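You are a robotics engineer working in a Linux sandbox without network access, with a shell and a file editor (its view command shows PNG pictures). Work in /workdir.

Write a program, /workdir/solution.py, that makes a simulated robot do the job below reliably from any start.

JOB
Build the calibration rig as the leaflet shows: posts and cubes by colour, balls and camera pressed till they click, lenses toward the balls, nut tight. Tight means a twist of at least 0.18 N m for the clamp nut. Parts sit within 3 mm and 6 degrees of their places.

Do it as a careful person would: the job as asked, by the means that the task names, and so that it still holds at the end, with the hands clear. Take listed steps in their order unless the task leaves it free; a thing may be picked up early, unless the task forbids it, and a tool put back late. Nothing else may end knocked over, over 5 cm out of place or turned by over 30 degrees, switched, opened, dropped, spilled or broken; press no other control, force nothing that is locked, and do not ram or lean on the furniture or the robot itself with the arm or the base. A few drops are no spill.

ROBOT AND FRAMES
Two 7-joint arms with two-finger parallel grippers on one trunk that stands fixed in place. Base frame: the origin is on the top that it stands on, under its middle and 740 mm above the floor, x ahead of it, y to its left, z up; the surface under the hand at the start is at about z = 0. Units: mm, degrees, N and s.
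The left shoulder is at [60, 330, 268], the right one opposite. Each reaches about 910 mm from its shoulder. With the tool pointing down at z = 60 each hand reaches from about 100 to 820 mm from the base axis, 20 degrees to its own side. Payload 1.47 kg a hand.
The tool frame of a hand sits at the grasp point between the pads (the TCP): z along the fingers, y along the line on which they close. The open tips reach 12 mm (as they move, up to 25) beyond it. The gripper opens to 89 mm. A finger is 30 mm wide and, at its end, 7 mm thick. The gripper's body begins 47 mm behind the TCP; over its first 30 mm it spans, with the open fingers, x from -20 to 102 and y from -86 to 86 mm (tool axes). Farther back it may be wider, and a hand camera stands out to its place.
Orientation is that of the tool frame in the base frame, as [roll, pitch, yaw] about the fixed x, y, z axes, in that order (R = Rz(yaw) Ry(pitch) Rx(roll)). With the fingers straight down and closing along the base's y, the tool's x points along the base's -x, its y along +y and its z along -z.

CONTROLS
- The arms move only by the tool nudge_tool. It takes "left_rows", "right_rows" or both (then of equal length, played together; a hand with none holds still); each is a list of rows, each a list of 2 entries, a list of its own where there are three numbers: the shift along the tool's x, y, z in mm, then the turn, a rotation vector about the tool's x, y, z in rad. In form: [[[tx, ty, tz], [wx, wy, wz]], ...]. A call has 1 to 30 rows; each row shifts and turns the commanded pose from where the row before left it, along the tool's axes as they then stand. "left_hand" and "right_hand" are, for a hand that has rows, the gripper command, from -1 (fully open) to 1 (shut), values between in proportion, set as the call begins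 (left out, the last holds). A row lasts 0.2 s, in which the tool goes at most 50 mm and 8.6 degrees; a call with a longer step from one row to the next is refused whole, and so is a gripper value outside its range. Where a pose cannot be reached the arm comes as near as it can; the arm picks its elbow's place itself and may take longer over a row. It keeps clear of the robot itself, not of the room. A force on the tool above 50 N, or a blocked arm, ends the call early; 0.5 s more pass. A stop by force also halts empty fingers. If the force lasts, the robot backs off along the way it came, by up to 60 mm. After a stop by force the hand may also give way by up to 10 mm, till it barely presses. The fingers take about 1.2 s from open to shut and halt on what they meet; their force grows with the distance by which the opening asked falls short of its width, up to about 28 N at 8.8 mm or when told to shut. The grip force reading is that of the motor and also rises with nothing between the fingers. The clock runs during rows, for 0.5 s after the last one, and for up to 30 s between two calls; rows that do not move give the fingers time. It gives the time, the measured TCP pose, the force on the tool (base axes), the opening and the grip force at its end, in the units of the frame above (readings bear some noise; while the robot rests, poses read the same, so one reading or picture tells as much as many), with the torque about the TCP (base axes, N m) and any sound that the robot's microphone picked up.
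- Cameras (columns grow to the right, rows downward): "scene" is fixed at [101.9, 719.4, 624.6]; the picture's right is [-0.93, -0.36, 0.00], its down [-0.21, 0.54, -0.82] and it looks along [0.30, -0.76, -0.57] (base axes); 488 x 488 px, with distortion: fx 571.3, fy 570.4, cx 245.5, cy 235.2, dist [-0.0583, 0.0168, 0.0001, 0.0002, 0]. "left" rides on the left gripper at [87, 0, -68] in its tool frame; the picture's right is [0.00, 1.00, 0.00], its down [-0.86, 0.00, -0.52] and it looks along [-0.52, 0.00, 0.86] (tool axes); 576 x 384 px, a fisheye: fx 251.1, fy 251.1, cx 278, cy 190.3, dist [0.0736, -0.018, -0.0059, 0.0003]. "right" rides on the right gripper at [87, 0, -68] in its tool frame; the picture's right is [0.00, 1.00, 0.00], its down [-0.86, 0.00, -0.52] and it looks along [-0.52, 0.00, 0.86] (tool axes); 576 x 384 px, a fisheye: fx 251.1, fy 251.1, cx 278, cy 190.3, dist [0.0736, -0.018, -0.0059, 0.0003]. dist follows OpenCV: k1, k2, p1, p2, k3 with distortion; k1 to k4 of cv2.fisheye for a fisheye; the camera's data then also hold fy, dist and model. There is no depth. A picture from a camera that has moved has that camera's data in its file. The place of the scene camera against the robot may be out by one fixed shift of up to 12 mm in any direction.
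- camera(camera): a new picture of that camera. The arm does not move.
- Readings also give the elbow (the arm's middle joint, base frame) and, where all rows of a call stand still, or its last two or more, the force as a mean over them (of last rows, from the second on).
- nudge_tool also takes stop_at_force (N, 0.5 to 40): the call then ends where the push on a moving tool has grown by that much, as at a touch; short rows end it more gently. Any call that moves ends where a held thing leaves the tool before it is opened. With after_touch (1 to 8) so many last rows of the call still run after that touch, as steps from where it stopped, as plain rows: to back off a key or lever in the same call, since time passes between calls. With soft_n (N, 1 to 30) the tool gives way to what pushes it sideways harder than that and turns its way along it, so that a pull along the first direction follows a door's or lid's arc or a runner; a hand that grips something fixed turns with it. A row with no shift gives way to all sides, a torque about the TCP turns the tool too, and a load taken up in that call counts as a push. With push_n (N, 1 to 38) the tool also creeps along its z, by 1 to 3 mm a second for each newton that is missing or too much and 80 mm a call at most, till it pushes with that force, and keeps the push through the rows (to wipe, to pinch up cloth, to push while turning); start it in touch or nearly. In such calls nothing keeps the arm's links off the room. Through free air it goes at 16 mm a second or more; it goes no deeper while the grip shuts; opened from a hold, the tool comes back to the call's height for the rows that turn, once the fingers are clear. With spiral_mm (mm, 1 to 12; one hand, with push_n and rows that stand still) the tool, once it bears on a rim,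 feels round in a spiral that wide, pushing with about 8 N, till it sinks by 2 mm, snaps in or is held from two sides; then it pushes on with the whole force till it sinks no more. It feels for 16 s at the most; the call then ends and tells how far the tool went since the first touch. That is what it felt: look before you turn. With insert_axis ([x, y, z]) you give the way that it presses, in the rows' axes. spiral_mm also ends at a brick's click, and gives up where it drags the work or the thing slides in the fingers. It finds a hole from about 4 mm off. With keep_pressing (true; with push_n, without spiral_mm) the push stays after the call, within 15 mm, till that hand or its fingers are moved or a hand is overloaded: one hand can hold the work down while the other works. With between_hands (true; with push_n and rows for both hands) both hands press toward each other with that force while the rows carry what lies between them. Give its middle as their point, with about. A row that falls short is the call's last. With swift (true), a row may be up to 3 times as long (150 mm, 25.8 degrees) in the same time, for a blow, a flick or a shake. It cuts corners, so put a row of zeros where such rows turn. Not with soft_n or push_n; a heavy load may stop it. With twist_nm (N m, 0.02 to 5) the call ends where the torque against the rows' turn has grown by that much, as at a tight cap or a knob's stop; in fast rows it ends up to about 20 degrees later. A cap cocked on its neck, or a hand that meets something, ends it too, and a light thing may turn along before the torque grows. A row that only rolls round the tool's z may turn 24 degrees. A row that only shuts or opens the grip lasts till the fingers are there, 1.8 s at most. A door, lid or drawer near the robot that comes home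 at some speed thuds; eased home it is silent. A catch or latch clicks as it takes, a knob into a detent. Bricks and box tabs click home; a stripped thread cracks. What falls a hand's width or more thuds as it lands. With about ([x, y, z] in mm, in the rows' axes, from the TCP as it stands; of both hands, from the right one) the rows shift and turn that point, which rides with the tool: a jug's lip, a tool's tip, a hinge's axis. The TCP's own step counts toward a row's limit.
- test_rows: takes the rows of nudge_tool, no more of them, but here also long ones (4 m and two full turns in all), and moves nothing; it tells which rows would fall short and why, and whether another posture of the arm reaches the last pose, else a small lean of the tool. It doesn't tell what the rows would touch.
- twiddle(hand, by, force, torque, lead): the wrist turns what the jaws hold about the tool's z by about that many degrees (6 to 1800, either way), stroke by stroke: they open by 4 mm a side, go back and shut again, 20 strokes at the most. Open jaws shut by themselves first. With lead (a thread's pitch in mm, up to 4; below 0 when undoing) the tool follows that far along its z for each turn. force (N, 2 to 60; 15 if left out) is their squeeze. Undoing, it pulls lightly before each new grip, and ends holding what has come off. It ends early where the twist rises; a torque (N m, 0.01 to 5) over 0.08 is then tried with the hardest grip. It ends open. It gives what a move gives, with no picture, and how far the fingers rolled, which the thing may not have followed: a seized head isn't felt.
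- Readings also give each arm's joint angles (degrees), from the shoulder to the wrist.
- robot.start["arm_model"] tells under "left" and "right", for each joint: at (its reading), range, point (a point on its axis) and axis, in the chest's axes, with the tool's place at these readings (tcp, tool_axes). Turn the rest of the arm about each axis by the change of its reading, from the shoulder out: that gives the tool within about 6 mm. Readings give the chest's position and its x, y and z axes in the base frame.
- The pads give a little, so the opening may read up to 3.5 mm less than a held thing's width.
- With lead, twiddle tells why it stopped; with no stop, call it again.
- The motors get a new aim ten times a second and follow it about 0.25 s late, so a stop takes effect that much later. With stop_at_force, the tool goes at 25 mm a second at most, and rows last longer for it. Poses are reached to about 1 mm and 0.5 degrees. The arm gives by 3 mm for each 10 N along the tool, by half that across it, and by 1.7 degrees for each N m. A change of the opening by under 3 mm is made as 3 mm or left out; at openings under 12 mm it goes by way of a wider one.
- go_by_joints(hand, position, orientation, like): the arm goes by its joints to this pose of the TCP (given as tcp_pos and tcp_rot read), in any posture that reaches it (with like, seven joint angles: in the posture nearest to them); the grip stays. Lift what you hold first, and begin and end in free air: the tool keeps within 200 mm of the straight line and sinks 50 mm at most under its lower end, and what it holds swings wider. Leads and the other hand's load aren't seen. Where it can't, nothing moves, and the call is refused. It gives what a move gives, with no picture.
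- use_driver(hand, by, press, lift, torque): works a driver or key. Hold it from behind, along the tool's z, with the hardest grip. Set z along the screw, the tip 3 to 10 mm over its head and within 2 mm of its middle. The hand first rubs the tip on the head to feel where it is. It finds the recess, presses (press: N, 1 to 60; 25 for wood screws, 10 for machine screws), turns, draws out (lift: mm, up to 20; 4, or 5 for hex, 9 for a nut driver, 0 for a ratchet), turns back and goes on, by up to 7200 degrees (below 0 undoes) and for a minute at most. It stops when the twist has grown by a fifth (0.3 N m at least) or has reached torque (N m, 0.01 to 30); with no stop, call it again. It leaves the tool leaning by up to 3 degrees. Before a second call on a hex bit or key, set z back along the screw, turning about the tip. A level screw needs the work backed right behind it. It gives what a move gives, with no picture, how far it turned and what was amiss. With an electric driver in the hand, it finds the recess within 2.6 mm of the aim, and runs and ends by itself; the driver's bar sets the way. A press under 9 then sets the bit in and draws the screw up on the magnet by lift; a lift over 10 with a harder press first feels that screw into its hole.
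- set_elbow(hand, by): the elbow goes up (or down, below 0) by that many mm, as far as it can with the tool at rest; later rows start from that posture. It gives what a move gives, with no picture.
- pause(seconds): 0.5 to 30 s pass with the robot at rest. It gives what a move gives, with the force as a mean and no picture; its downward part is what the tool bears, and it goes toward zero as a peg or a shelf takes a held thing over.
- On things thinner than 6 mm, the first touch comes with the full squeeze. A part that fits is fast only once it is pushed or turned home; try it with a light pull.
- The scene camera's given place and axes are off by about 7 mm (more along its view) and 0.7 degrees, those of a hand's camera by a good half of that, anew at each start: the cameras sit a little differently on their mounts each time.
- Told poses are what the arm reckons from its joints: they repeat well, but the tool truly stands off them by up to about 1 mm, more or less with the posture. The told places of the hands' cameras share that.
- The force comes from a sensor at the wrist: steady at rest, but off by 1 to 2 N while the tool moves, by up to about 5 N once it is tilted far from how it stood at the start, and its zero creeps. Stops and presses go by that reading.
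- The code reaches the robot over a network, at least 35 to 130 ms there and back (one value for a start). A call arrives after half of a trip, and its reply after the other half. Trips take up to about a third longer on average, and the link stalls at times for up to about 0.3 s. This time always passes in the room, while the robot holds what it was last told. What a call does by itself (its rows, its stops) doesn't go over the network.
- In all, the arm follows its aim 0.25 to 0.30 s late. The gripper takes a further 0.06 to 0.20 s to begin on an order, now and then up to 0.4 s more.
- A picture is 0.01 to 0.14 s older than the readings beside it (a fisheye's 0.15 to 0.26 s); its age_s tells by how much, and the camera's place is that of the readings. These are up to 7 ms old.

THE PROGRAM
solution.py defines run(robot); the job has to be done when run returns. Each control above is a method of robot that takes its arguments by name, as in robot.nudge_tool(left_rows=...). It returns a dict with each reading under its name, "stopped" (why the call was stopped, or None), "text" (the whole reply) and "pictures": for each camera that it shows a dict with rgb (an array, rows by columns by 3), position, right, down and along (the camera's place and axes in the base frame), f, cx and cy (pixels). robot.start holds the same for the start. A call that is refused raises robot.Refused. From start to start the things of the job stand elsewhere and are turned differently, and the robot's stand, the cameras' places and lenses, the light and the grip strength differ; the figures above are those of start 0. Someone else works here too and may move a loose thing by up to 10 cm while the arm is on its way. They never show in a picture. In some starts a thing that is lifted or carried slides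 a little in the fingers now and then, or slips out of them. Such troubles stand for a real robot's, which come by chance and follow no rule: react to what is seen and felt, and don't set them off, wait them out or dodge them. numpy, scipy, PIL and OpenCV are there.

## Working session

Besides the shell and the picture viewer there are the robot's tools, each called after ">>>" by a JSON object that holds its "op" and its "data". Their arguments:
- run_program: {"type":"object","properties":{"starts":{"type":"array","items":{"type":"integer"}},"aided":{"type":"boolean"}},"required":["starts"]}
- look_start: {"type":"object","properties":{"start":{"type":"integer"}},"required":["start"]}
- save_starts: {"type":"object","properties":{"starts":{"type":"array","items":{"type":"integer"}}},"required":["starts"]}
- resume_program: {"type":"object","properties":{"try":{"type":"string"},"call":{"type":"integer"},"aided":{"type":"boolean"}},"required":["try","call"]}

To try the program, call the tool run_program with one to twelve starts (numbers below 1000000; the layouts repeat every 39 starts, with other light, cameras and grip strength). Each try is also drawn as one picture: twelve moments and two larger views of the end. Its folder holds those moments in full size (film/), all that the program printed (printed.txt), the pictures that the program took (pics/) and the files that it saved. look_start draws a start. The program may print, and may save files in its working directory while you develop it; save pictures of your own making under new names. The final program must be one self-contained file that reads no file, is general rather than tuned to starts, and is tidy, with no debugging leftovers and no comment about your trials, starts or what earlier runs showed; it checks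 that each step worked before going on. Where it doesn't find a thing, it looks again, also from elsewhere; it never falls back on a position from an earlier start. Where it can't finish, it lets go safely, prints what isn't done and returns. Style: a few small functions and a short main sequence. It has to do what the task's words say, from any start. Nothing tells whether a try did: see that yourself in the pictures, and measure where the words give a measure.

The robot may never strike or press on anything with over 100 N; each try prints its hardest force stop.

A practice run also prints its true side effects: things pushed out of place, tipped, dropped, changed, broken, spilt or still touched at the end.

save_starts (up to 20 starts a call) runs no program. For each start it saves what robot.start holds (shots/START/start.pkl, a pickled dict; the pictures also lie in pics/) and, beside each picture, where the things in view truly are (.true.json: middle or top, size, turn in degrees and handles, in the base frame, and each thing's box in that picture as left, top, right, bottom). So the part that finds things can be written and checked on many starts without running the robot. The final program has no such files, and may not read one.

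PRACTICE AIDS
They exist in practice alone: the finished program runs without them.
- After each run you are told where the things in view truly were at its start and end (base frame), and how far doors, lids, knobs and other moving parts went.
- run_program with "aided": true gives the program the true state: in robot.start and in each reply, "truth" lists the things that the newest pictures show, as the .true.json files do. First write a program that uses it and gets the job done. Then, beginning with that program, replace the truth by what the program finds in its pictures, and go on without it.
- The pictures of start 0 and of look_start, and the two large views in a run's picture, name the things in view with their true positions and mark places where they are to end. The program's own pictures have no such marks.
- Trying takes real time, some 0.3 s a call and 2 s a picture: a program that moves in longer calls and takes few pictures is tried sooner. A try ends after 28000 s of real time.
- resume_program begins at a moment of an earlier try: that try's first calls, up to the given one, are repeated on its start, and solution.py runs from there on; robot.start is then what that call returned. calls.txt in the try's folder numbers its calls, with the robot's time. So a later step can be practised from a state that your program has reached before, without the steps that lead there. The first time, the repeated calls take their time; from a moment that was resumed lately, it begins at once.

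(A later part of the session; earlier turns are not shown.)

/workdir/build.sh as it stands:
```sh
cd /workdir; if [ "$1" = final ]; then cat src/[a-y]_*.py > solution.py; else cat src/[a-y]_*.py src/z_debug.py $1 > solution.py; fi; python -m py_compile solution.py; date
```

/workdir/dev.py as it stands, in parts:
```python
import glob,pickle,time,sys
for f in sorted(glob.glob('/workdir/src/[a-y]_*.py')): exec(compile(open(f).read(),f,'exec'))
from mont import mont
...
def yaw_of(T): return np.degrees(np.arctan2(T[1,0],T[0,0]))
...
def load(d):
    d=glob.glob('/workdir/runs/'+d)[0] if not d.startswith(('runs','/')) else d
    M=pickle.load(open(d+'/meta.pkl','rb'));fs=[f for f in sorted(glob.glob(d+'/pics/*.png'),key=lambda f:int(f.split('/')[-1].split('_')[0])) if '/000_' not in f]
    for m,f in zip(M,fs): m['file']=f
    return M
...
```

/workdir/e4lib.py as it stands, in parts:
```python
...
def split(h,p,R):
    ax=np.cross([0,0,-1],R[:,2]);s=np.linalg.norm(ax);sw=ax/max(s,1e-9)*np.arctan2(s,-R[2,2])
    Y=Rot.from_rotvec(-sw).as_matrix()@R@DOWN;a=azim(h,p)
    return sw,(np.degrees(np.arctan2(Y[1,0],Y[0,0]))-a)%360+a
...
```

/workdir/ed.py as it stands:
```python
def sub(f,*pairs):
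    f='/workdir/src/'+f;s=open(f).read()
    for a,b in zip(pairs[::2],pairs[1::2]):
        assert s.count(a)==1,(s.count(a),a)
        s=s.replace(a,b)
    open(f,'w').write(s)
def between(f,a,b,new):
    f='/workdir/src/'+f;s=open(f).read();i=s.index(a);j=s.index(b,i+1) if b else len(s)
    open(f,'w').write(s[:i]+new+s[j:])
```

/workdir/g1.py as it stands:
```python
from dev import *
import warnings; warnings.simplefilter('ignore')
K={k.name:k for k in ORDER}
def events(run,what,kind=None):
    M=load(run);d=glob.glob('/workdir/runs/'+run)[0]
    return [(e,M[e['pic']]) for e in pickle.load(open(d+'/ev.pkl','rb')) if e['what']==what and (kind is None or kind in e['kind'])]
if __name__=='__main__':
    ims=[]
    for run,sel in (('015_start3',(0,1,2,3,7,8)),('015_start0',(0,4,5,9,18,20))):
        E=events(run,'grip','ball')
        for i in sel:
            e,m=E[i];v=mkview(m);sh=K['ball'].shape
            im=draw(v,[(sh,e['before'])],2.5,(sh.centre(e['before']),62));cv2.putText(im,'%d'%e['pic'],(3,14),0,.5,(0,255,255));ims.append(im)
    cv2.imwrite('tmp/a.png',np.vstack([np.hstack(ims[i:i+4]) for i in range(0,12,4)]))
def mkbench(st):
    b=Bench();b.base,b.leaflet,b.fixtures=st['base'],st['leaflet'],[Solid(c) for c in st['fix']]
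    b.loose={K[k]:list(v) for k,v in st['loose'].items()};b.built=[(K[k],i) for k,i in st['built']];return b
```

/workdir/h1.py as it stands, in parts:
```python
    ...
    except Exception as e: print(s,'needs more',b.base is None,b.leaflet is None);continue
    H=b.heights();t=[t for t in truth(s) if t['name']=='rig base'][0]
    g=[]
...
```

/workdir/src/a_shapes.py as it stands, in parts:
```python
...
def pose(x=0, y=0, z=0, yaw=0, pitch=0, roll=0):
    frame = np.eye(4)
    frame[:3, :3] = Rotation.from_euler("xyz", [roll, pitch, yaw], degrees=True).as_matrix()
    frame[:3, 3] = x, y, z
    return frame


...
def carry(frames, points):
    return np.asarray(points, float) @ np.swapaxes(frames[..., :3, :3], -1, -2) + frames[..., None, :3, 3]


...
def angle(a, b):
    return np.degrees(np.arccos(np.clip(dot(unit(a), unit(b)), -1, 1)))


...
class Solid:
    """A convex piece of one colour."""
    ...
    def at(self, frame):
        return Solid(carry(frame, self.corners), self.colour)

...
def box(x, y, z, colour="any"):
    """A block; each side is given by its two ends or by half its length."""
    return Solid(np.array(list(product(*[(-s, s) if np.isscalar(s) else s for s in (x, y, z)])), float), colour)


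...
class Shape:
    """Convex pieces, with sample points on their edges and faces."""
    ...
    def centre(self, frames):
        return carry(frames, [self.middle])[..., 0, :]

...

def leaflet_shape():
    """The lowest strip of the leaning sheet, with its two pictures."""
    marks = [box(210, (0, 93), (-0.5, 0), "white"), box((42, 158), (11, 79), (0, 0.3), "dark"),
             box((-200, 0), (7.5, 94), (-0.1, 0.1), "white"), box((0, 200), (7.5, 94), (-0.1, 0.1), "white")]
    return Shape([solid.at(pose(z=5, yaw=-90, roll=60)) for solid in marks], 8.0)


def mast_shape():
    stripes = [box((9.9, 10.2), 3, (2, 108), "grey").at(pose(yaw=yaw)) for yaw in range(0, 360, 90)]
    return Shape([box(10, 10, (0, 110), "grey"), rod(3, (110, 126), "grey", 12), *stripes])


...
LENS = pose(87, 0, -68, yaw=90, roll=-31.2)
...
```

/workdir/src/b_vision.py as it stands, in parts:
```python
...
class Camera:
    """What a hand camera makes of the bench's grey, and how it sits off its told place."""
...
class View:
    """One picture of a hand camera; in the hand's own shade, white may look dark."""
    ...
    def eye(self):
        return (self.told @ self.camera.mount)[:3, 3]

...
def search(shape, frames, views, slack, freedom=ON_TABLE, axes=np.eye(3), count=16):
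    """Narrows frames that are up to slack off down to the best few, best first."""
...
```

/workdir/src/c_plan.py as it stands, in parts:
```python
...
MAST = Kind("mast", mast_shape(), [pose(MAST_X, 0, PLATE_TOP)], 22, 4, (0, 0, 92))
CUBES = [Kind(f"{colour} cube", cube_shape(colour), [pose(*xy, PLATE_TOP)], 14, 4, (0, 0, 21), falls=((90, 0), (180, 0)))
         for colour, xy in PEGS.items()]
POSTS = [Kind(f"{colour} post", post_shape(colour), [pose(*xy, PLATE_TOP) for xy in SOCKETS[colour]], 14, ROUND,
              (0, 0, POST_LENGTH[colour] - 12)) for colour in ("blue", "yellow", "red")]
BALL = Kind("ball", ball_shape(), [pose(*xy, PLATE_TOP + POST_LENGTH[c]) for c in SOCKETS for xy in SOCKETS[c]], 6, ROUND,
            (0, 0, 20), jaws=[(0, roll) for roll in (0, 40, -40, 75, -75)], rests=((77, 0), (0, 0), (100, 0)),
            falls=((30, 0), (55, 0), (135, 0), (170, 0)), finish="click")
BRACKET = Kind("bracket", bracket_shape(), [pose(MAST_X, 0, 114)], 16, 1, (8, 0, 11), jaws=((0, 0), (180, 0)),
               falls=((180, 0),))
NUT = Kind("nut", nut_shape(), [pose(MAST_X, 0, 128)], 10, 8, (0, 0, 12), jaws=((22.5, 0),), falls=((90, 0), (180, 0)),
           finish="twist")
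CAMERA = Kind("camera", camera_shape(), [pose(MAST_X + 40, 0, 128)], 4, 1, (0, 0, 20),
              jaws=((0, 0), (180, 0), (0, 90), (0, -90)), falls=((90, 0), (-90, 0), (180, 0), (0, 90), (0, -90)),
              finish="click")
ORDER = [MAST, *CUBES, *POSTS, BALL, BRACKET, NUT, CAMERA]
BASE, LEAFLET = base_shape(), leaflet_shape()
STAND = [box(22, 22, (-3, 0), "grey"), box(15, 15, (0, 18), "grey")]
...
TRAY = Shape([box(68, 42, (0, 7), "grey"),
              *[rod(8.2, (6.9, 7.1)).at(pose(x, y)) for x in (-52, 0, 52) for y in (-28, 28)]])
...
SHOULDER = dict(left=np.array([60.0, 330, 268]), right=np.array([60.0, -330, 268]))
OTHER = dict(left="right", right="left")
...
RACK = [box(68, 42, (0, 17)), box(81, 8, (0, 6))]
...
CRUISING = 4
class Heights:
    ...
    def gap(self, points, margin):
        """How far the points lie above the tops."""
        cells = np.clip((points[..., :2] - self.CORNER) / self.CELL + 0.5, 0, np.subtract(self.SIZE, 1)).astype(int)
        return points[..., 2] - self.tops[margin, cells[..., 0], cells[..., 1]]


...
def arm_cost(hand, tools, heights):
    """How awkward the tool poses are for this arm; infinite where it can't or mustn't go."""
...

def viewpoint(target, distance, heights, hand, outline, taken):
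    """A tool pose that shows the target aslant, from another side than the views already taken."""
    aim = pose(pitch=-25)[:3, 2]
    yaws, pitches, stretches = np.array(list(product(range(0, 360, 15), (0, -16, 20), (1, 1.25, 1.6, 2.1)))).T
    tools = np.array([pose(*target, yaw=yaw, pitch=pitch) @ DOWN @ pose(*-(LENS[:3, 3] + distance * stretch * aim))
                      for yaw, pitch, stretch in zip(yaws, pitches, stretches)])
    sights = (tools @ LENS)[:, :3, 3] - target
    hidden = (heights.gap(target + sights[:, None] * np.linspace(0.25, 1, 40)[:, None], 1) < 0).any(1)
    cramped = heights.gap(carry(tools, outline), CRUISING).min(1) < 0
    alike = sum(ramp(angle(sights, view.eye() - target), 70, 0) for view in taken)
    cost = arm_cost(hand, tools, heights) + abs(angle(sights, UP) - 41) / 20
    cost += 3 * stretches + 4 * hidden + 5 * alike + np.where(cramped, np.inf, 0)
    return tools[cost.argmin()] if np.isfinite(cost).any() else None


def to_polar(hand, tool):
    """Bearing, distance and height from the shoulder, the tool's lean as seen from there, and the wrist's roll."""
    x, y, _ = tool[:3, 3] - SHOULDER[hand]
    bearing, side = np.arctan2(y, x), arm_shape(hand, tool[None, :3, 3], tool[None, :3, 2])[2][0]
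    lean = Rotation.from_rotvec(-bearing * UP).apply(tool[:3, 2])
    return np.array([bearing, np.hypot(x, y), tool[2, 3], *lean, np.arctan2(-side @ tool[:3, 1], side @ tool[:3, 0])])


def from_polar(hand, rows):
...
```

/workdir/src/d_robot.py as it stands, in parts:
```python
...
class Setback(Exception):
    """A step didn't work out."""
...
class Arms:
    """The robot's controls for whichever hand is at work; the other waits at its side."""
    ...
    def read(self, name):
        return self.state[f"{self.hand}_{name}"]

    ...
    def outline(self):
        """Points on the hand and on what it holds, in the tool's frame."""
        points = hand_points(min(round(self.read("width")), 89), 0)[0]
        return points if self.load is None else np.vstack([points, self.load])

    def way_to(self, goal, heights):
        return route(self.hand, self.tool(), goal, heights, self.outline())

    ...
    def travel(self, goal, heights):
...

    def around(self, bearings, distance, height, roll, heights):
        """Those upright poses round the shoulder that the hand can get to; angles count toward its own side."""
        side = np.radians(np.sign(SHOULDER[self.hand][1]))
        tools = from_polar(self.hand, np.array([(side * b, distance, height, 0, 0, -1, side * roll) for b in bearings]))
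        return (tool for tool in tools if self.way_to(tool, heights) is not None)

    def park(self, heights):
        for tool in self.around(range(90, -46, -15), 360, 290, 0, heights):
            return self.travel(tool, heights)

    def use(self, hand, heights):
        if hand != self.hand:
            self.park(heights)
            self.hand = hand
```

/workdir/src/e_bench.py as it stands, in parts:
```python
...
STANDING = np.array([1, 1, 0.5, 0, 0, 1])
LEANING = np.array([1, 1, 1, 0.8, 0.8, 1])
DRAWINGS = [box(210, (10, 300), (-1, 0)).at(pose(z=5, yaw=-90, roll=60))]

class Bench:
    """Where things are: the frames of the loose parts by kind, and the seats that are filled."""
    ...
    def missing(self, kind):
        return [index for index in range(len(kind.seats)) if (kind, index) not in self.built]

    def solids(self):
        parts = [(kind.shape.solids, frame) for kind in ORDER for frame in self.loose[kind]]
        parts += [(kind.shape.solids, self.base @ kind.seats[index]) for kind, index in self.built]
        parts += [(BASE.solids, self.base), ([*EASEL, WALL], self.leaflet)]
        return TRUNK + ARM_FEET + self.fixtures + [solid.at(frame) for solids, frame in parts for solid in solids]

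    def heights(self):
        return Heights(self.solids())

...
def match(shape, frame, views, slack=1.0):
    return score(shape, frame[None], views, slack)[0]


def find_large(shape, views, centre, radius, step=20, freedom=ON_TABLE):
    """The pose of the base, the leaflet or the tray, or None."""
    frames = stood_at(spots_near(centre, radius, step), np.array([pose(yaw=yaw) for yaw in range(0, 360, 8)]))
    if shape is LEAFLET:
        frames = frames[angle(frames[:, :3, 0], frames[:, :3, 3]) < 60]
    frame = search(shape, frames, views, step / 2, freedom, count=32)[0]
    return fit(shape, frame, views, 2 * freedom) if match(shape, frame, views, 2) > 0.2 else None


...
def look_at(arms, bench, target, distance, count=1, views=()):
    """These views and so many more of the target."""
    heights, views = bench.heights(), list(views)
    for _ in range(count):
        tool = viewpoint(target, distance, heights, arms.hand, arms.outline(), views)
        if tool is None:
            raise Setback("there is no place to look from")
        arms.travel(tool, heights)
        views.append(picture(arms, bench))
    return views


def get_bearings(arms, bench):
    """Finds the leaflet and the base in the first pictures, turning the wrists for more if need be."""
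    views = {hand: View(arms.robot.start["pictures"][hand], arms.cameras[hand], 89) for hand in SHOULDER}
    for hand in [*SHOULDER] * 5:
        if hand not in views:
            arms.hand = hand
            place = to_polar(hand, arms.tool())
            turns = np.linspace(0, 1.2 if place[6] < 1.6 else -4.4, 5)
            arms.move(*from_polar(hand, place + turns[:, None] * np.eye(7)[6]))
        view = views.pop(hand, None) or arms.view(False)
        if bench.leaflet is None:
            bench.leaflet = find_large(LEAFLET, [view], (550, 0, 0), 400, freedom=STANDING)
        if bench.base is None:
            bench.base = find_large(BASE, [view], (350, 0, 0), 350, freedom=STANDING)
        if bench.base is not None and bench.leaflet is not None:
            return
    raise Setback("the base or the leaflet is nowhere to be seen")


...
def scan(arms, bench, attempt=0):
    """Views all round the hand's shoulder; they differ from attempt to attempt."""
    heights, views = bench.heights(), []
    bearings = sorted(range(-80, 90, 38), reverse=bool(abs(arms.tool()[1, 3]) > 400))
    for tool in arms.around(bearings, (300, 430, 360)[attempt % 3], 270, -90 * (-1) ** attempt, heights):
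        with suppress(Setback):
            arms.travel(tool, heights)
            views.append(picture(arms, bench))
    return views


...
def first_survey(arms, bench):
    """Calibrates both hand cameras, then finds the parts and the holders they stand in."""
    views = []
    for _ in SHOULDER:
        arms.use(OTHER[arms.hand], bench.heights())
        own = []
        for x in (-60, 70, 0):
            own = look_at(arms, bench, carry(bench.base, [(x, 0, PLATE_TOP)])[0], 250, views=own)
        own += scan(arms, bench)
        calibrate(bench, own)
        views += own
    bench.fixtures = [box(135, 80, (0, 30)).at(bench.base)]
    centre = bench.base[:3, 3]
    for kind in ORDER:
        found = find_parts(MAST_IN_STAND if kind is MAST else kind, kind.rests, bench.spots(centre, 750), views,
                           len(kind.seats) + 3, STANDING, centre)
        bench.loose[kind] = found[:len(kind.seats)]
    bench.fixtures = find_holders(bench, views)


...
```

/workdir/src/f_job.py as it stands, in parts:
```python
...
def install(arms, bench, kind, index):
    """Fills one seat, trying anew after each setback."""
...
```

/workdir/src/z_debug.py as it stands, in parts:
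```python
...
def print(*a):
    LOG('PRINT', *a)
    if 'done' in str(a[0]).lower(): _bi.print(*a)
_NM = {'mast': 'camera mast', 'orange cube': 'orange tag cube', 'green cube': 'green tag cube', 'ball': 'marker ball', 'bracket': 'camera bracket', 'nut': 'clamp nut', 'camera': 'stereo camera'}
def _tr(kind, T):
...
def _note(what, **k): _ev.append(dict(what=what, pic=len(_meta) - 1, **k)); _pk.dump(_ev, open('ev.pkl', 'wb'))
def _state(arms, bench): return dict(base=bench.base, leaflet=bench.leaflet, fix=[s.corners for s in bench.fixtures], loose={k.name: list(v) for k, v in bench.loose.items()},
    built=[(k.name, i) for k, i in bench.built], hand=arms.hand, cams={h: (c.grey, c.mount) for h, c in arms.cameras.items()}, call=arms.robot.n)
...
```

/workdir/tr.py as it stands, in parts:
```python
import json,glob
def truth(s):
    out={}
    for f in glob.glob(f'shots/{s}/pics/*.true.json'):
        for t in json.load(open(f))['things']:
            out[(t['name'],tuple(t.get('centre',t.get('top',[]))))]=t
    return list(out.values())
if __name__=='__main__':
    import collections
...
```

View /workdir/tmp/b.png

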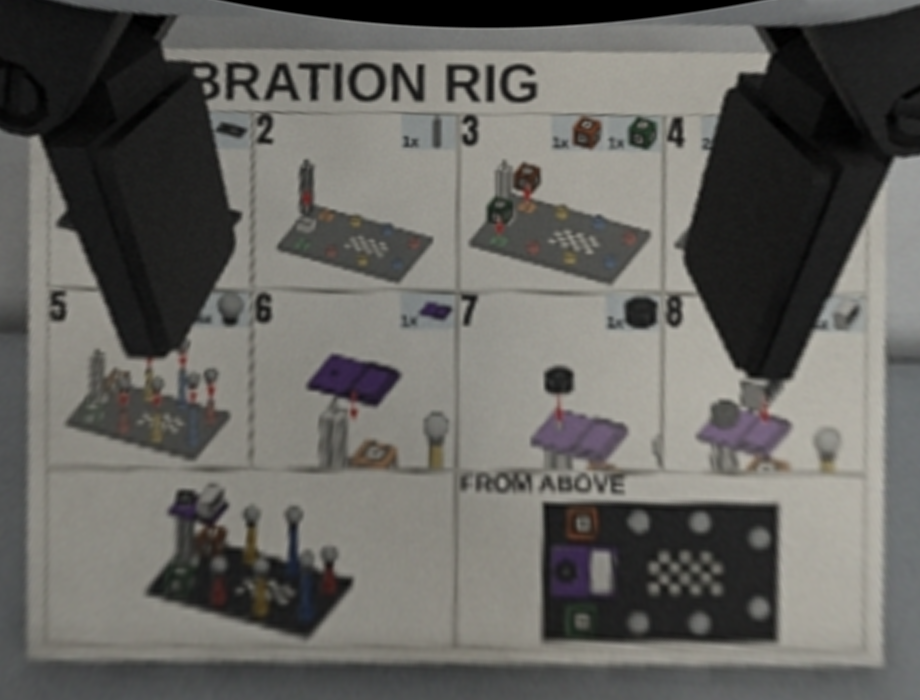

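```bash
cd /workdir; python - <<'E'
from ed import *
between('a_shapes.py','def leaflet_shape','def mast_shape','''SHEET = pose(z=5, yaw=-90, roll=60)


def leaflet_shape():
    """The lowest strip of the leaning sheet, with its two pictures of the rig."""
    sketch = np.array([(*xy, z) for xy in ((-153, 32), (-74, 11), (-52, 40), (-125, 57)) for z in (0, 0.3)])
    marks = [box(210, (0, 93), (-0.5, 0), "white"), box((42, 157), (11, 78), (0, 0.3), "dark"), Solid(sketch, "dark")]
    return Shape([solid.at(SHEET) for solid in marks], 8.0)


''')
sub('e_bench.py','.at(pose(z=5, yaw=-90, roll=60))]','.at(SHEET)]',
'''        frames = frames[angle(frames[:, :3, 0], frames[:, :3, 3]) < 60]
''','''        facing = angle(frames[:, :3] @ SHEET[:, 2], views[0].eye() - frames[:, :3, 3]) < 75
        frames = frames[facing & (angle(frames[:, :3, 0], frames[:, :3, 3]) < 60)]
''')
E
cat > h2.py <<'E'
from g1 import *
for s in range(int(sys.argv[1]),40,2):
    st=pickle.load(open(f'shots/{s}/start.pkl','rb'));o=[]
    for h in SHOULDER:
        p=st['pictures'][h];v=View(p,Camera(p),89)
        f=find_large(LEAFLET,[v],(550,0,0),400,freedom=STANDING)
        o+=['None' if f is None else '%s %.0f %.2f'%(f[:3,3].round().astype(int),yaw_of(f),match(LEAFLET,f,[v],2))]
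    print(s,*o,sep=' | ',flush=True)
E
export OMP_NUM_THREADS=1; (python h2.py 0 > tmp/h0.txt &  python h2.py 1 > tmp/h1.txt; wait); sort -n tmp/h0.txt tmp/h1.txt | sed -E 's/ +/ /g; s/\[ /[/g'
```

```text
0 | [563 56 -3] -2 0.39 | [558 62 2] -2 0.47
1 | [547 106 -1] 2 0.44 | [540 98 -5] 2 0.50
2 | [516 114 6] 2 0.45 | [516 113 -3] 3 0.49
3 | [569 13 5] 2 0.45 | [573 14 4] 2 0.47
4 | [482 63 -5] 1 0.44 | [474 59 0] 2 0.53
5 | [536 153 0] -6 0.45 | [529 143 -4] -6 0.52
6 | [559 -49 7] -2 0.41 | [558 -58 -8] -2 0.43
7 | [520 -105 4] 0 0.53 | [516 -116 4] -0 0.47
8 | [498 226 -6] -2 0.56 | [501 220 -3] -3 0.48
9 | [586 16 3] 0 0.49 | [579 16 -4] 0 0.50
10 | [574 204 3] -3 0.52 | [575 204 -5] -2 0.48
11 | [574 -116 1] -0 0.41 | [578 -120 3] -1 0.43
12 | [485 -45 -6] -12 0.35 | [488 -29 2] -12 0.51
13 | [555 104 -4] -7 0.44 | [548 99 2] -8 0.49
14 | [456 92 0] -3 0.40 | [454 111 6] -4 0.52
15 | [524 57 1] 2 0.46 | [507 58 4] 2 0.49
16 | [560 99 -4] 1 0.46 | [564 102 -4] 1 0.51
17 | [510 35 0] 47 0.46 | [509 31 0] 47 0.52
18 | [589 52 -2] -2 0.43 | [580 55 -3] -2 0.52
19 | [521 137 -5] -2 0.47 | [510 137 -1] -0 0.53
20 | [552 24 -1] 3 0.45 | [557 18 -3] 3 0.46
21 | [600 -1 -2] -0 0.39 | [588 -5 -1] -1 0.46
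22 | [511 -82 2] -10 0.47 | [508 -92 3] -10 0.51
23 | [539 46 5] -2 0.50 | [534 43 6] -2 0.56
24 | [502 -237 -1] -5 0.51 | [509 -234 2] -5 0.50
25 | [563 143 -3] -3 0.53 | [561 142 1] -3 0.50
26 | [512 81 -2] 1 0.48 | [510 83 5] 1 0.56
27 | [591 45 -4] 1 0.49 | [588 48 2] 1 0.46
28 | [538 90 2] -0 0.47 | [534 90 -1] -0 0.49
29 | [547 66 5] 6 0.42 | [544 54 5] 6 0.37
30 | [510 48 9] -2 0.50 | [508 48 0] -2 0.43
31 | [555 -56 -3] 0 0.46 | [543 -55 8] -0 0.54
32 | [573 -14 -6] -5 0.50 | [561 -15 1] -5 0.51
33 | [440 58 -4] -7 0.48 | [437 58 -4] -7 0.50
34 | [555 178 1] -4 0.47 | [552 172 3] -4 0.51
35 | [488 -112 2] 7 0.45 | [496 -112 -2] 7 0.52
36 | [531 22 -1] -1 0.50 | [526 16 4] -1 0.52
37 | [559 -80 4] 1 0.47 | [568 -76 5] 2 0.51
38 | [586 -42 0] -0 0.44 | [589 -42 5] -0 0.43
39 | [557 60 6] -2 0.47 | [558 64 2] -2 0.49
```

```bash
cd /workdir; python - <<'E'
from ed import *
sub('c_plan.py','''def viewpoint(target, distance, heights, hand, outline, taken):
    """A tool pose that shows the target aslant, from another side than the views already taken."""''',
'''def viewpoints(target, distance, heights, hand, outline, taken):
    """Tool poses that show the target aslant, from other sides than the views already taken; the best first."""''',
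'return tools[cost.argmin()] if np.isfinite(cost).any() else None','return tools[np.argsort(cost)[:np.isfinite(cost).sum()]]')
between('d_robot.py','    def around(','    def use(','''    def reach_one(self, tools, heights):
        """Travels to the first of these poses that the arm gets to."""
        missed = []
        for tool in tools:
            fresh = all(angle(tool[:3, 0], other[:3, 0]) > 40 for other in missed)
            if fresh and len(missed) < 3 and self.way_to(tool, heights) is not None:
                with suppress(Setback):
                    return self.travel(tool, heights)
                missed.append(tool)
        raise Setback("the arm has no free way")

    def around(self, bearings, distance, height, roll):
        """Upright poses round the shoulder; angles count toward the hand's own side."""
        side = np.radians(np.sign(SHOULDER[self.hand][1]))
        return from_polar(self.hand, np.array([(side * b, distance, height, 0, 0, -1, side * roll) for b in bearings]))

''')
sub('d_robot.py','            self.park(heights)\n','            self.reach_one(self.around(range(80, -46, -15), 430, 290, 0), heights)\n')
sub('e_bench.py','''        tool = viewpoint(target, distance, heights, arms.hand, arms.outline(), views)
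        if tool is None:
            raise Setback("there is no place to look from")
        arms.travel(tool, heights)
''','''        arms.reach_one(viewpoints(target, distance, heights, arms.hand, arms.outline(), views), heights)
''','-90 * (-1) ** attempt, heights):','-90 * (-1) ** attempt):',
'''        if bench.leaflet is None:
            bench.leaflet = find_large(LEAFLET, [view], (550, 0, 0), 400, freedom=STANDING)
''','''        if bench.leaflet is None:
            bench.leaflet, sight = find_large(LEAFLET, [view], (550, 0, 0), 400, freedom=STANDING), view
''','''            return
    raise Setback("the base or''','''            return sight
    raise Setback("the base or''','''in the first pictures, turning the wrists for more if need be."""''','''in the first pictures, turning the wrists for more if need be.

    Returns the view that showed the leaflet.
    """''',
'''    views = []
    for _ in SHOULDER:
        arms.use(OTHER''','''    first_view, views = get_bearings(arms, bench), []
    for _ in SHOULDER:
        arms.use(OTHER''','''    bench.fixtures = [box(135, 80''','''    bench.leaflet = search(LEAFLET, pose(z=-bench.leaflet[2, 3])[None] @ bench.leaflet, [first_view], 12)[0]
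    bench.fixtures = [box(135, 80''')
sub('f_job.py','        get_bearings(arms, bench)\n','')
E
cat > s1.py <<'E'
def run(robot):
    arms, bench = Arms(robot), Bench()
    first_survey(arms, bench)
    _note('install', kind='mast', index=0, state=_state(arms, bench), tools={h: (arms.state[h+'_tcp_pos'], arms.state[h+'_tcp_rot']) for h in SHOULDER})
E
sh build.sh s1.py
```

```text
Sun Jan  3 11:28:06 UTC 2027
```

```bash
cd /workdir; cat > sim.py <<'E'
import glob,pickle,time,sys,warnings,builtins
warnings.simplefilter('ignore')
for f in sorted(glob.glob('/workdir/src/[a-y]_*.py')): exec(compile(open(f).read(),f,'exec'))
from tr import truth
np.set_printoptions(precision=1,suppress=True,linewidth=160)
NM={'camera mast':MAST,'orange tag cube':CUBES[0],'green tag cube':CUBES[1],'marker ball':BALL,'camera bracket':BRACKET,'clamp nut':NUT,'stereo camera':CAMERA,**{k.name:k for k in POSTS}}
LEAF={}
for l in open('tmp/leaf.txt'):
    a=l.replace('[',' ').replace(']',' ').split('|');b=[float(x) for x in a[1].split()];LEAF[int(a[0])]=pose(b[0],b[1],0,b[3])
class FV:
    def __init__(s,a): s.e=(a.tool()@LENS)[:3,3];s.camera=a.hand
    def eye(s): return s.e
class FA(Arms):
    def __init__(s,st):
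        s.hand='right';s.load=None;s.least_width=0;s.clicked=False;s.state={k:v for k,v in st.items() if k!='pictures'};s.w=20;s.trace=[]
    def move(s,*tools,**k):
        T=tools[-1];s.state[s.hand+'_tcp_pos']=T[:3,3].copy();s.state[s.hand+'_tcp_rot']=Rotation.from_matrix(T[:3,:3]).as_euler('xyz',degrees=True)
    def call(s,*a,**k): pass
    def set_opening(s,o): s.state[s.hand+'_width']=o or s.w
def setup(s):
    st=pickle.load(open(f'shots/{s}/start.pkl','rb'));a=FA(st);b=Bench();b.leaflet=LEAF[s]
    for t in truth(s):
        if t['name']=='rig base': b.base=pose(*t['centre'][:2],0,t['yaw'])
        k=NM.get(t['name'])
        if k:
            T=pose(yaw=t['yaw']+90,pitch=-t['tilt']) if k is BALL else pose(yaw=t['yaw'])
            c=carry(T,k.shape.corners);T[:3,3]=t['centre']-(c.min(0)+c.max(0))/2;b.loose[k].append(T)
    P=np.array([f[:3,3] for k in POSTS for f in b.loose[k]]);R=pose(*(P.mean(0)*(1,1,0)))@pose(yaw=45*(s==17)+90)
    b.fixtures=[x.at(f) for ss,f in ((STAND,b.loose[MAST][0]),(RACK,R),(TRAY.solids[:1]+RACK[1:],R@pose(0,120))) for x in ss]
    return a,b
picture=lambda a,b,shaded=False:FV(a)
fit=lambda shape,frame,*a,**k:frame
match=lambda *a:1
check_grip=locate_base=lambda *a:None
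is_seated=lambda *a:True
def insert(a,k,g): a.move(g);return True
G={}
def measure(k,c,v): return G['b'].loose[k][0]
_pick=pick
def pick(a,b,k,p,v):
    a.w=p.width
    if not p.seated or p.cost>7: G['o'].append('%s%s%s %s%.0f'%(k.name[:6],k.shape.centre(p.source)[:2].astype(int),p.hand[0],'' if p.seated else 'via',p.cost))
    return _pick(a,b,k,p,v)
def print(*a):
    if not G['o'] or G['o'][-1].rstrip('+')!='!'+a[0]: G['o'].append('!'+a[0])
    else: G['o'][-1]+='+'
def go(s):
    a,b=setup(s);G.update(b=b,a=a,o=[]);t=time.time()
    a.use('left',b.heights())
    for k in ORDER:
        n=len(b.loose[k])
        for i in b.missing(k):
            try:
                if i<n: install(a,b,k,i)
                else: b.built.append((k,i))
            except Setback as e:
                G['o'].append('FAIL %s %d %s'%(k.name,i,[k.shape.centre(f)[:2].astype(int).tolist() for f in b.loose[k]]));b.built.append((k,i));b.loose[k]=b.loose[k][1:];a.load=None
    builtins.print(s,'%ds'%(time.time()-t),'; '.join(G['o']),flush=True)
if __name__=='__main__':
    for s in sys.argv[1:]: go(int(s))
E
sort -n tmp/h0.txt tmp/h1.txt > tmp/leaf.txt
cat > simall.sh <<'E'
export OMP_NUM_THREADS=1; (python sim.py $(seq 0 2 38) > tmp/h0.txt &  python sim.py $(seq 1 2 38) > tmp/h1.txt; wait); sort -n tmp/h0.txt tmp/h1.txt | sed -E 's/ +/ /g; s/\[ /[/g'
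E
OMP_NUM_THREADS=1 python sim.py 8 4
```

```text
8 71s ball[127 190]l via10; ball[ 0 95]l via11; !ball: the arm has no free way; ball[ 0 95]l via11; !ball: the arm has no free way; ball[ 0 95]l via11; !ball: the arm has no free way; ball[ 0 95]l via11; !ball: the arm has no free way; ball[ 0 95]l via12; !ball: the arm has no free way; ball[ 0 95]l via11; !ball: the arm has no free way; ball[ 0 95]l via12; !ball: the arm has no free way; ball[ 0 95]l via13; !ball: the arm has no free way; ball[ 0 95]l via12; !ball: the arm has no free way; ball[ 0 95]l via14; !ball: the arm has no free way; ball[ 0 95]l via13; !ball: the arm has no free way; ball[ 0 95]l via11; !ball: the arm has no free way; FAIL ball 1 [[0, 95], [122, -152], [219, 157], [278, -40]]; ball[219 157]r via9
4 53s ball[ 69 -57]l via11; ball[  98 -226]r via11; !ball: the arm has no free way+++++++; ball[  42 -143]r 8; !ball: the arm has no free way+; ball[  42 -143]r 7; !ball: the arm has no free way; ball[  42 -143]r 9; !ball: the arm has no free way; FAIL ball 2 [[42, -143], [228, -138], [258, -184]]; ball[ 258 -184]r 7
```

```bash
cd /workdir; grep -h "out of reach," runs/01[58]*/log.txt | sed -E 's/ +/ /g; s/F \[[^]]*\] //; s/hand out of reach, approached as far as the arm can//' | awk '{k=$3 $4 int(substr($6,2)/20) int($7/20)} !s[k]++' | cut -c1-300 | head -20; grep -h -B2 -A1 "slipped out" runs/018_start8/log.txt | sed -E 's/ +/ /g' | cut -c1-260;  grep -h "left the tool" -B3 runs/018_start8/log.txt | sed -E 's/ +/ /g' | cut -c1-260
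```

```text
 513 #222 move<pick<move_part r t572 [289.7, 191.7, 51.3] [-179.3, -60.2, 154.5] w 50.4 J [175, -103, -93, 88, -43, 72, -83] right : row 1 (row 1: joint 1 at its end (1 is at the shoulder); short by 19.0 mm and 0.0 degrees) / the right forearm leant on something, up to 21 N
 527 #233 move<travel<pick r t592 [318.2, 154.4, 157.8] [-179.7, 10.4, -37.4] w 50.4 J [175, -64, -91, 103, -57, 76, 132] right : row 5 (row 5: joint 1 at its end (1 is at the shoulder); short by 5.0 mm and 1.0 degrees)
1811 #991 move<travel<look_at<inspect l t2038 [443.5, -112.6, 135.4] [179.9, -0.1, -43.6] w 50.0 J [175, -68, -93, 91, -69, 87, 42] left : row 4 (row 4: joint 1 at its end (1 is at the shoulder); short by 36.0 mm and 1.0 degrees) / stops so far: 1, the hardest at 64 N
1364 #661 move<travel<pick l t1557 [299.1, -10.1, 115.2] [-177.1, 26.0, -73.2] w 51.2 J [175, -63, -93, 108, -56, 104, 27] left : row 12 (row 12: joint 1 at its end (1 is at the shoulder); short by 16.0 mm and 8.0 degrees)
1660 #742 move<travel<deliver<move_part l t1811 [300.6, 31.5, 63.2] [-161.6, 29.5, -55.8] w 34.0 J [175, -82, -89, 112, -71, 120, 49] left : row 8 (row 8: joint 1 at its end (1 is at the shoulder); short by 2.0 mm and 4.0 degrees)
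1688 #765 move<travel<deliver<move_part l t1849 [375.2, 89.8, 93.5] [-150.4, -41.0, 59.2] w 34.0 J [175, -81, -91, 96, -69, 136, 167] left : row 20 (row 20: joint 1 at its end (1 is at the shoulder); short by 3.0 mm and 4.0 degrees)
3906 #1956 move<travel<park<use l t4058 [265.0, 105.4, 99.2] [162.9, -28.3, -40.2] w 40.0 J [45, -31, 8, 176, 78, 15, -65] left : row 14 (row 14: the arm would meet the robot's body; short by 3.0 mm and 1.0 degrees)
3907 #1957 move<travel<park<use l t4059 [274.3, 122.9, 98.6] [161.0, -25.9, -34.5] w 40.0 J [32, -33, 14, 176, 74, 22, -60] left : row 1 (row 1: the arm would meet the robot's body; short by 8.0 mm and 2.0 degrees)
 677 #451 move<travel<deliver<move_part l t895 [376.2, 50.8, 138.3] [-165.3, -37.2, 69.0] w 34.0 J [175, -68, -92, 99, -64, 124, 168] left : row 22 (row 22: joint 1 at its end (1 is at the shoulder); short by 9.0 mm and 4.0 degrees)
1112 #822 move<travel<look_at<inspect l t1413 [235.7, -158.2, 165.5] [-172.2, -0.4, -136.4] w 40.0 J [46, 9, 26, 120, -10, 45, -58] left : row 1 (row 1: the arm would meet the other arm; short by 4.0 mm and 7.0 degrees)
1128 #833 move<travel<look_at<inspect l t1438 [223.2, -174.2, 170.7] [-172.9, 5.8, -157.6] w 40.0 J [66, 11, 8, 116, -11, 48, -77] left : row 11 (row 11: the arm would meet the other arm; short by 3.0 mm and 5.0 degrees)
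1183 #845 move<_run_code l t1482 [223.0, -174.5, 170.8] [-173.0, 5.9, -157.8] w 40.0 J [66, 11, 8, 116, -11, 48, -77] left : row 1 (row 1: the arm would meet the other arm; short by 45.0 mm and 0.0 degrees)
 930 #666 move<travel<look_at<inspect r t1139 [209.4, 139.0, 163.6] [176.6, -1.5, 119.3] w 39.5 J [54, 6, 19, 122, -4, 49, -43] right : row 10 (row 10: the arm would meet the other arm; short by 3.0 mm and 5.0 degrees)
 977 #699 set_opening<let_go l t1201 [257.1, 84.2, 137.3] [179.8, -0.7, -114.9] F [-0.1, 0.2, -0.3] w 52.4 J [44, -23, 7, 155, 5, 48, -68] 
 978 #700 move<let_go l t1202 [256.9, 84.5, 183.0] [179.8, -0.7, -114.9] F [-0.3, 0.1, -0.3] w 52.4 J [44, -28, 7, 151, 5, 57, -68] 
 978 PRINT ball: it slipped out of the fingers
 980 #701 move<travel<look_at<look_for l t1206 [288.5, 91.5, 168.2] [172.7, 4.3, -49.7] F [-0.6, 0.2, 0.0] w 52.4 J [31, -19, 11, 145, 12, 59, -15] 
 972 #695 move<settle<pick l t1194 [222.4, 152.6, 27.2] [180.0, -0.8, -145.4] F [-0.3, 0.2, -0.4] w 48.6 J [50, -17, -4, 175, -1, 22, -98] 
 973 #696 set_opening<pick<move_part l t1196 [223.2, 151.8, 27.4] [-179.6, -1.1, -145.4] F [0.1, 0.3, 0.9] w 32.7 J [50, -17, -4, 175, 0, 21, -99] 
 974 #697 move<pick<move_part l t1197 [222.8, 152.5, 52.1] [-179.6, -1.1, -145.4] F [-0.3, 0.0, -0.5] w 32.7 J [50, -25, -4, 175, -1, 30, -98] 
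 976 #698 move<travel<lay_down<move_part l t1200 [257.1, 84.2, 137.4] [179.7, -0.7, -115.0] F [0.0, -0.1, -0.4] w 0.0 J [44, -23, 7, 155, 5, 48, -68] STOP stopped in row 10 (left hand): the held thing left the tool; the commanded pose is now the heard: thud
```

```bash
cd /workdir; python - <<'E'
from ed import *
between('c_plan.py','def route(',None,'''def detours(first, last):
    """Ways between two polar poses, the straightest first; others swing in or out and turn the hand sooner or later."""
    random, thirds = np.random.default_rng(0), np.array([[1 / 3], [2 / 3]])
    sweep = min(abs(last - first)[0], 3) / 2
    for freedom in np.linspace(0, 1, 40) ** 0.5:
        stops = first + (last - first) * np.clip(thirds + freedom * random.uniform(-1.2, 1.2, 5)[[0, 1, 2, 3, 3, 3, 4]], 0, 1)
        chord = np.maximum(stops[:, 1] * np.cos(sweep) / np.cos(sweep / 3), min(280, max(first[1], last[1])))
        stops[:, 1] = chord + freedom * (random.uniform(180, 450) - chord)
        corners = [first, *stops, last]
        yield np.vstack([np.linspace(a, b, int(max(abs(b - a) * (10, 0.025, 0.025, 8, 8, 8, 6))) + 1, endpoint=False)
                         for a, b in zip(corners, corners[1:])] + [last])


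def route(hand, start, goal, heights, points):
    """Tool poses that go up, round the shoulder and over all things till above the goal; or None."""
    best, least = None, np.inf
    for rows in detours(to_polar(hand, start), to_polar(hand, goal)):
        tools = from_polar(hand, rows)
        lift = -heights.gap(carry(tools, points), CRUISING)
        tools[:, 2, 3] += maximum_filter1d((lift * (lift < 380 - tools[:, 2:3, 3])).max(1).clip(0), 3)
        touching, near = [heights.gap(carry(tools, points), margin).min(1) < 0 for margin in (1, 2)]
        faults = near.sum() + np.isinf(arm_cost(hand, tools[1:-1], heights)).sum()
        if not touching.any() and faults < least:
            best, least = tools, faults
        if least == 0:
            break
    return best
''')
E
cat >> sim.py <<'E'
E
python - <<'E'
s=open('/workdir/sim.py').read()
s=s.replace("G={}\n","""G={}
_tr=Arms.travel
def tv(a,goal,h):
    w=a.way_to(goal,h)
    if w is not None:
        n=np.isinf(arm_cost(a.hand,w,h));G['n']=G.get('n',0)+len(w)
        if n.sum()>2: G['o'].append('strain%d%s%s'%(n.sum(),a.hand[0],w[n][n.sum()//2][:3,3].astype(int)))
    return _tr(a,goal,h)
FA.travel=tv
""")
open('/workdir/sim.py','w').write(s)
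E
time timeout 570 sh simall.sh
```

```text
0 24s ball[361 -240]r via10
1 37s ball[164 -230]r via10; ball[438 -98]l via8; ball[359 -178]r via10
2 18s 
3 35s ball[146 -257]r via10; ball[180 -325]r via10; ball[357 -323]r 7
4 34s ball[69 -57]l via11; ball[98 -226]r via11; strain9r[196 -132 147]; ball[258 -184]r 7
5 25s ball[172 -209]r 7; ball[247 -339]r via9
6 29s ball[185 -183]r via9; ball[286 -145]l via8
7 24s ball[118 -227]r via11
8 32s ball[127 190]l via10; strain13l[64 129 162]; ball[0 95]l via11; ball[219 157]r via9
9 25s ball[151 -54]r via8
10 29s ball[138 -68]l via8; ball[162 -189]r via10
11 25s ball[244 -103]r via8
12 32s ball[91 -104]r via9; !ball: the arm has no free way; ball[91 -104]r via9
13 25s ball[135 -92]l via9
14 35s ball[100 47]r via8; ball[62 -224]r via11; ball[231 -316]r via9
15 23s ball[114 -203]r via10
16 29s ball[176 -157]r via9; ball[115 -191]r via10
17 25s strain9r[67 -135 162]; strain13r[-16 -152 149]; ball[268 -336]r via9
18 19s 
19 29s ball[139 -77]l via8; ball[86 -123]l via9
20 24s ball[357 -193]l via12
21 24s ball[137 -173]r via9
23 24s strain7r[118 -104 152]; ball[169 -431]r via10
25 29s ball[113 41]r via9; ball[324 -8]r via9
27 28s orange[217 350]l via6; ball[145 -178]r via9; ball[178 -308]r via11
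29 26s strain3r[638 -368 220]; ball[235 -81]r via9; ball[219 -282]r via9
31 25s ball[197 -223]r 8; ball[223 -373]r via11
33 31s ball[144 -33]l 7; ball[44 -147]r via9; ball[214 -53]r via11
35 21s !orange cube: the arm has no free way; ball[139 -191]r via11
37 26s ball[170 -371]r via11; ball[359 -238]r via10Traceback (most recent call last):
  File "/workdir/sim.py", line 68, in <module>
    for s in sys.argv[1:]: go(int(s))
                           ~~^^^^^^^^
  File "/workdir/sim.py", line 62, in go
    if i<n: install(a,b,k,i)
            ~~~~~~~^^^^^^^^^
  File "/workdir/src/f_job.py", line 193, in install
    look_for(arms, bench, kind, place, attempt)
    ~~~~~~~~^^^^^^^^^^^^^^^^^^^^^^^^^^^^^^^^^^^
  File "/workdir/src/e_bench.py", line 228, in look_for
    bench.loose[kind][:0] = find_parts(kind, kind.rests + kind.falls, spots, views, 5, LEANING, place)[:1]
                            ~~~~~~~~~~^^^^^^^^^^^^^^^^^^^^^^^^^^^^^^^^^^^^^^^^^^^^^^^^^^^^^^^^^^^^^^^^
  File "/workdir/src/e_bench.py", line 82, in find_parts
    spots = promising(shape, spots, views)
  File "/workdir/src/e_bench.py", line 69, in promising
    colour = spread(view.features[BINS + COLOURS.index(shape.solids[0].colour)], 8)
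                    ^^^^^^^^^^^^^
AttributeError: 'FV' object has no attribute 'features'

real	8m37.420s
user	13m55.919s
sys	0m17.195s
```

```bash
cd /workdir; for r in runs/015* runs/014*; do echo $r; grep -E "INSERT|spiral|felt" $r/log.txt | grep -B1 -E "INSERT (mast|[a-z]+ (cube|post)|camera|bracket)" | grep -v '^--' | sed -E 's/ +/ /g; s/J \[[^]]*\] //; s/\] \[[^]]*\] F/] F/' | awk '/INSERT/{ if (p) print p " => " $3,$4,$5; else n++; p=""; next} {p=substr($0,index($0," F "),210)} END{print n " direct"}'; done 2>&1 | cut -c1-250 | head -50
```

```text
runs/015_start0
17 direct
runs/015_start18
61 direct
runs/015_start3
36 direct
runs/014_start0
 direct
runs/014_start17
 direct
runs/014_start18
 direct
runs/014_start3
 direct
runs/014_start4
 direct
runs/014_start8
 direct
```

```bash
cd /workdir; awk '/INSTALL red post 0/{f=1} f' runs/018_start18/log.txt | grep feel_for | head -16 | sed -E 's/ +/ /g; s/J \[[^]]*\] //' | awk 'NR%2==0' | cut -c1-160;  awk '/INSTALL nut/{f=1} f' runs/018_start18/log.txt | grep -E 'feel_for|screw|press|INSERT' | sed -E 's/ +/ /g; s/J \[[^]]*\] //;s/<insert.*deliver(<move_part)?//' | cut -c1-330
```

```text
 602 #462 move<feel_for_seat<insert r t778 [511.6, -70.0, 68.8] [-179.1, 0.1, 65.3] F [-0.1, -0.6, 0.7] w 12.0 STOP stopped in row 9 (right hand): the force on 
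 606 #464 move<feel_for_seat<insert r t781 [511.6, -68.2, 70.2] [-179.8, 0.4, 65.3] F [-0.4, -1.0, 0.7] w 12.0 STOP stopped in row 8 (right hand): the force on 
 610 #466 move<feel_for_seat<insert r t785 [510.7, -71.5, 69.6] [-179.2, 0.1, 65.3] F [0.7, 0.1, 1.0] w 12.0 STOP stopped in row 10 (right hand): the force on t
 614 #468 move<feel_for_seat<insert r t789 [510.8, -69.5, 69.5] [-179.1, 0.3, 65.3] F [-0.3, -0.9, 0.9] w 12.0 STOP stopped in row 9 (right hand): the force on 
 618 #470 move<feel_for_seat<insert r t793 [512.1, -69.7, 69.2] [-179.4, 0.0, 65.8] F [-0.3, -0.5, 0.6] w 12.0 STOP stopped in row 10 (right hand): the force on
 622 #472 move<feel_for_seat<insert r t797 [510.2, -70.7, 69.2] [-179.5, 0.0, 65.3] F [0.6, -0.4, 0.8] w 12.0 STOP stopped in row 10 (right hand): the force on 
 625 #474 move<feel_for_seat<insert r t801 [512.3, -71.6, 69.3] [-179.1, 0.3, 65.3] F [-0.3, -0.2, 0.9] w 12.0 STOP stopped in row 10 (right hand): the force on
 628 #476 move<feel_for_seat<insert r t804 [513.0, -66.9, 70.5] [-179.4, 0.0, 65.8] F [-0.4, -0.4, 1.1] w 12.0 STOP stopped in row 7 (right hand): the force on 
1314 #983 move<feel_for_seat<insert l t1628 [450.9, 145.7, 172.6] [179.9, 0.0, 28.2] F [0.4, 1.5, -0.9] w 26.8 
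1318 #984 move<feel_for_seat<insert l t1630 [451.1, 145.8, 169.2] [179.9, 0.0, 28.2] F [0.3, 1.7, -0.3] w 26.8 STOP stopped in row 8 (left hand): the force on the tool changed by as much as was asked; the c 
1319 #985 move<feel_for_seat<insert l t1631 [452.0, 146.0, 171.9] [179.7, -0.4, 28.3] F [0.4, 1.6, -0.9] w 26.8 
1322 #986 move<feel_for_seat<insert l t1633 [452.0, 146.0, 169.5] [179.7, -0.5, 28.2] F [0.6, 1.4, -0.4] w 26.8 STOP stopped in row 6 (left hand): the force on the tool changed by as much as was asked; the c 
1323 #987 move<feel_for_seat<insert l t1634 [448.8, 145.0, 171.8] [179.9, 0.1, 28.2] F [0.5, 1.3, -0.8] w 26.8 
1329 #988 move<feel_for_seat<insert l t1638 [449.0, 144.6, 165.2] [179.8, -0.4, 28.3] F [0.8, 1.5, -0.3] w 26.8 STOP stopped in row 12 (left hand): the force on the tool changed by as much as was asked; the 
1421 #989 screw_home l t1702 [450.3, 145.0, 162.6] [179.8, 0.4, -171.8] F [0.6, 1.2, -0.7] w 41.2 fingers rolled: 1100.0 / strokes: 7
1508 #990 screw_home l t1764 [449.7, 144.4, 160.6] [-179.8, 0.3, -172.0] F [0.6, 1.1, -0.5] w 41.2 fingers rolled: 900.0 / strokes: 6
1543 #991 screw_home l t1790 [450.6, 145.2, 159.7] [-179.9, 0.0, -122.6] F [0.4, 1.2, -0.8] w 41.2 STOP the twist at the wrist rose to the torque asked for fingers rolled: 139.0 / strokes: 3 / stopped: the twist at the wrist rose to the torque asked for
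1543 INSERT nut True off(tool axes) [ 0.1 0.1 -0.7] dz 0.7 F [0.4, 1.2, -0.8]
1574 #1021 move<feel_for_seat<insert l t1830 [454.4, 103.6, 164.4] [179.8, -0.4, -85.6] F [0.1, 1.2, -1.5] w 46.0 
1578 #1022 move<feel_for_seat<insert l t1833 [455.6, 103.2, 158.2] [179.7, -0.3, -85.6] F [0.0, 1.3, -0.5] w 46.0 STOP stopped in row 11 (left hand): the force on the tool changed by as much as was asked; the 
1580 #1023 move<press<insert l t1834 [455.0, 104.2, 158.3] [179.9, -0.4, -85.6] F [0.3, 0.7, 2.5] w 46.0 
1582 #1024 move<press<insert l t1836 [455.8, 103.3, 158.1] [179.7, -0.5, -85.6] F [0.0, 0.1, 5.2] w 46.0 
1585 #1025 move<press<insert l t1837 [455.6, 103.1, 157.8] [179.8, -0.7, -85.7] F [-0.1, -0.9, 9.7] w 46.0 
1587 #1026 move<press<insert l t1838 [455.8, 103.0, 157.8] [179.8, -0.2, -85.7] F [-0.4, -1.8, 12.4] w 46.0 
1589 #1027 move<press<insert l t1839 [455.8, 102.8, 157.7] [179.8, -0.3, -85.7] F [-0.8, -3.0, 15.4] w 46.0 
1592 #1028 move<press<insert l t1840 [454.9, 102.9, 157.7] [-179.9, -0.6, -85.4] F [-0.3, -3.5, 18.2] w 46.0 
1594 #1029 move<press<insert l t1842 [455.3, 102.7, 157.5] [-180.0, -0.5, -85.6] F [-1.1, -4.6, 22.1] w 46.0 
1596 #1030 move<press<insert l t1843 [455.9, 103.2, 157.4] [179.6, -0.5, -85.8] F [-1.3, -6.2, 24.8] w 46.0 
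1599 #1031 move<press<insert l t1844 [455.7, 103.2, 157.3] [179.9, -0.5, -85.5] F [-1.1, -6.6, 27.7] w 46.0 
1601 #1032 move<press<insert l t1845 [455.2, 103.4, 156.3] [179.8, -0.4, -85.5] F [-1.8, -6.9, 30.5] w 46.0 heard: snap
1601 INSERT camera True off(tool axes) [ 0.7 -0.2 1.6] dz -1.6 F [-1.8, -6.9, 30.5]
```

```bash
cd /workdir; for r in runs/015*; do echo $r; awk '/ insert(<| )/{ if ($0 ~ /spiral|first touch|sank|sunk/) p=p "\n   " substr($0,index($0," F "),22) substr($0,index($0," J ")+35,170)} /INSERT/{ if ($3!="ball") {if (p) print $3,$4,$5,$6,$7,$8,$9,$10,$11 p; else n++}; p=""} END{print n " direct"}' $r/log.txt | sed -E 's/ +/ /g' | cut -c1-200 | head -24; done
```

```text
runs/015_start0
17 direct
runs/015_start18
61 direct
runs/015_start3
35 direct
```

```bash
cd /workdir; grep -B4 -E "INSERT (red|blue) post" runs/015_start0/log.txt | sed -E 's/ +/ /g; s/J \[[^]]*\] //' | cut -c1-300 | head -22
```

```text
1036 #503 move<settle<insert r t1167 [360.6, 30.3, 107.5] [-179.9, 0.8, 43.4] F [0.6, -0.4, -0.3] w 11.9 
1037 #504 move<settle<insert r t1168 [360.4, 29.9, 108.4] [179.9, 0.3, 43.9] F [0.1, -0.3, -0.1] w 11.9 
1037 #505 move<settle<insert r t1168 [360.4, 30.7, 107.3] [179.9, 0.3, 43.4] F [0.6, -0.5, -0.3] w 11.9 
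1040 #506 move<insert<deliver r t1171 [360.2, 30.7, 89.8] [179.6, 0.9, 43.3] F [0.7, 0.9, 1.3] w 11.9 STOP stopped in row 7 (right hand): the force on the tool changed by as much as was asked; the 
1040 INSERT blue post True off(tool axes) [ 0.3 -0.4 0.9] dz -0.9 F [0.7, 0.9, 1.3]
--
1222 #630 move<settle<insert r t1382 [420.1, -6.1, 74.6] [179.8, 0.0, -16.6] F [0.0, -0.4, 0.1] w 11.9 
1222 #631 move<settle<insert r t1383 [419.9, -5.9, 74.8] [179.8, 0.0, -16.6] F [-0.1, -0.6, 0.3] w 11.9 
1223 #632 move<settle<insert r t1384 [419.8, -6.0, 74.8] [-179.5, -0.1, -16.0] F [0.1, -0.3, 0.0] w 11.9 
1225 #633 move<insert<deliver r t1386 [419.8, -5.9, 56.5] [179.9, 0.0, -16.6] F [-0.3, -1.1, 2.9] w 11.9 
1225 INSERT red post True off(tool axes) [-0.2 -0.2 1.4] dz -1.4 F [-0.3, -1.1, 2.9]
--
1251 #659 move<settle<insert r t1420 [264.9, -60.9, 76.8] [-179.9, 1.4, -1.1] F [0.1, -0.3, 0.0] w 11.9 
1252 #660 move<settle<insert r t1421 [263.8, -61.1, 76.6] [179.9, 1.9, -1.6] F [0.3, -0.1, 0.1] w 11.9 
1253 #661 move<insert<deliver r t1423 [264.0, -61.8, 69.4] [179.9, 2.0, -1.6] F [-0.5, -0.3, 0.3] w 11.9 STOP stopped in row 5 (right hand): the force on the tool changed by as much as was asked; the 
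1258 #662 press<insert<deliver r t1427 [261.1, -61.9, 54.6] [-179.8, 1.1, -1.8] F [0.3, 0.3, 1.0] w 11.9 STOP stopped in row 2 (right hand): it sank and bears again, or is held from two sides; the com the right tool went since the first touch: [-2.9, -0.1, -14.8]
1258 INSERT red post True off(tool axes) [-3.5 0.8 5.2] dz -5.1 F [0.3, 0.3, 1.0]
```

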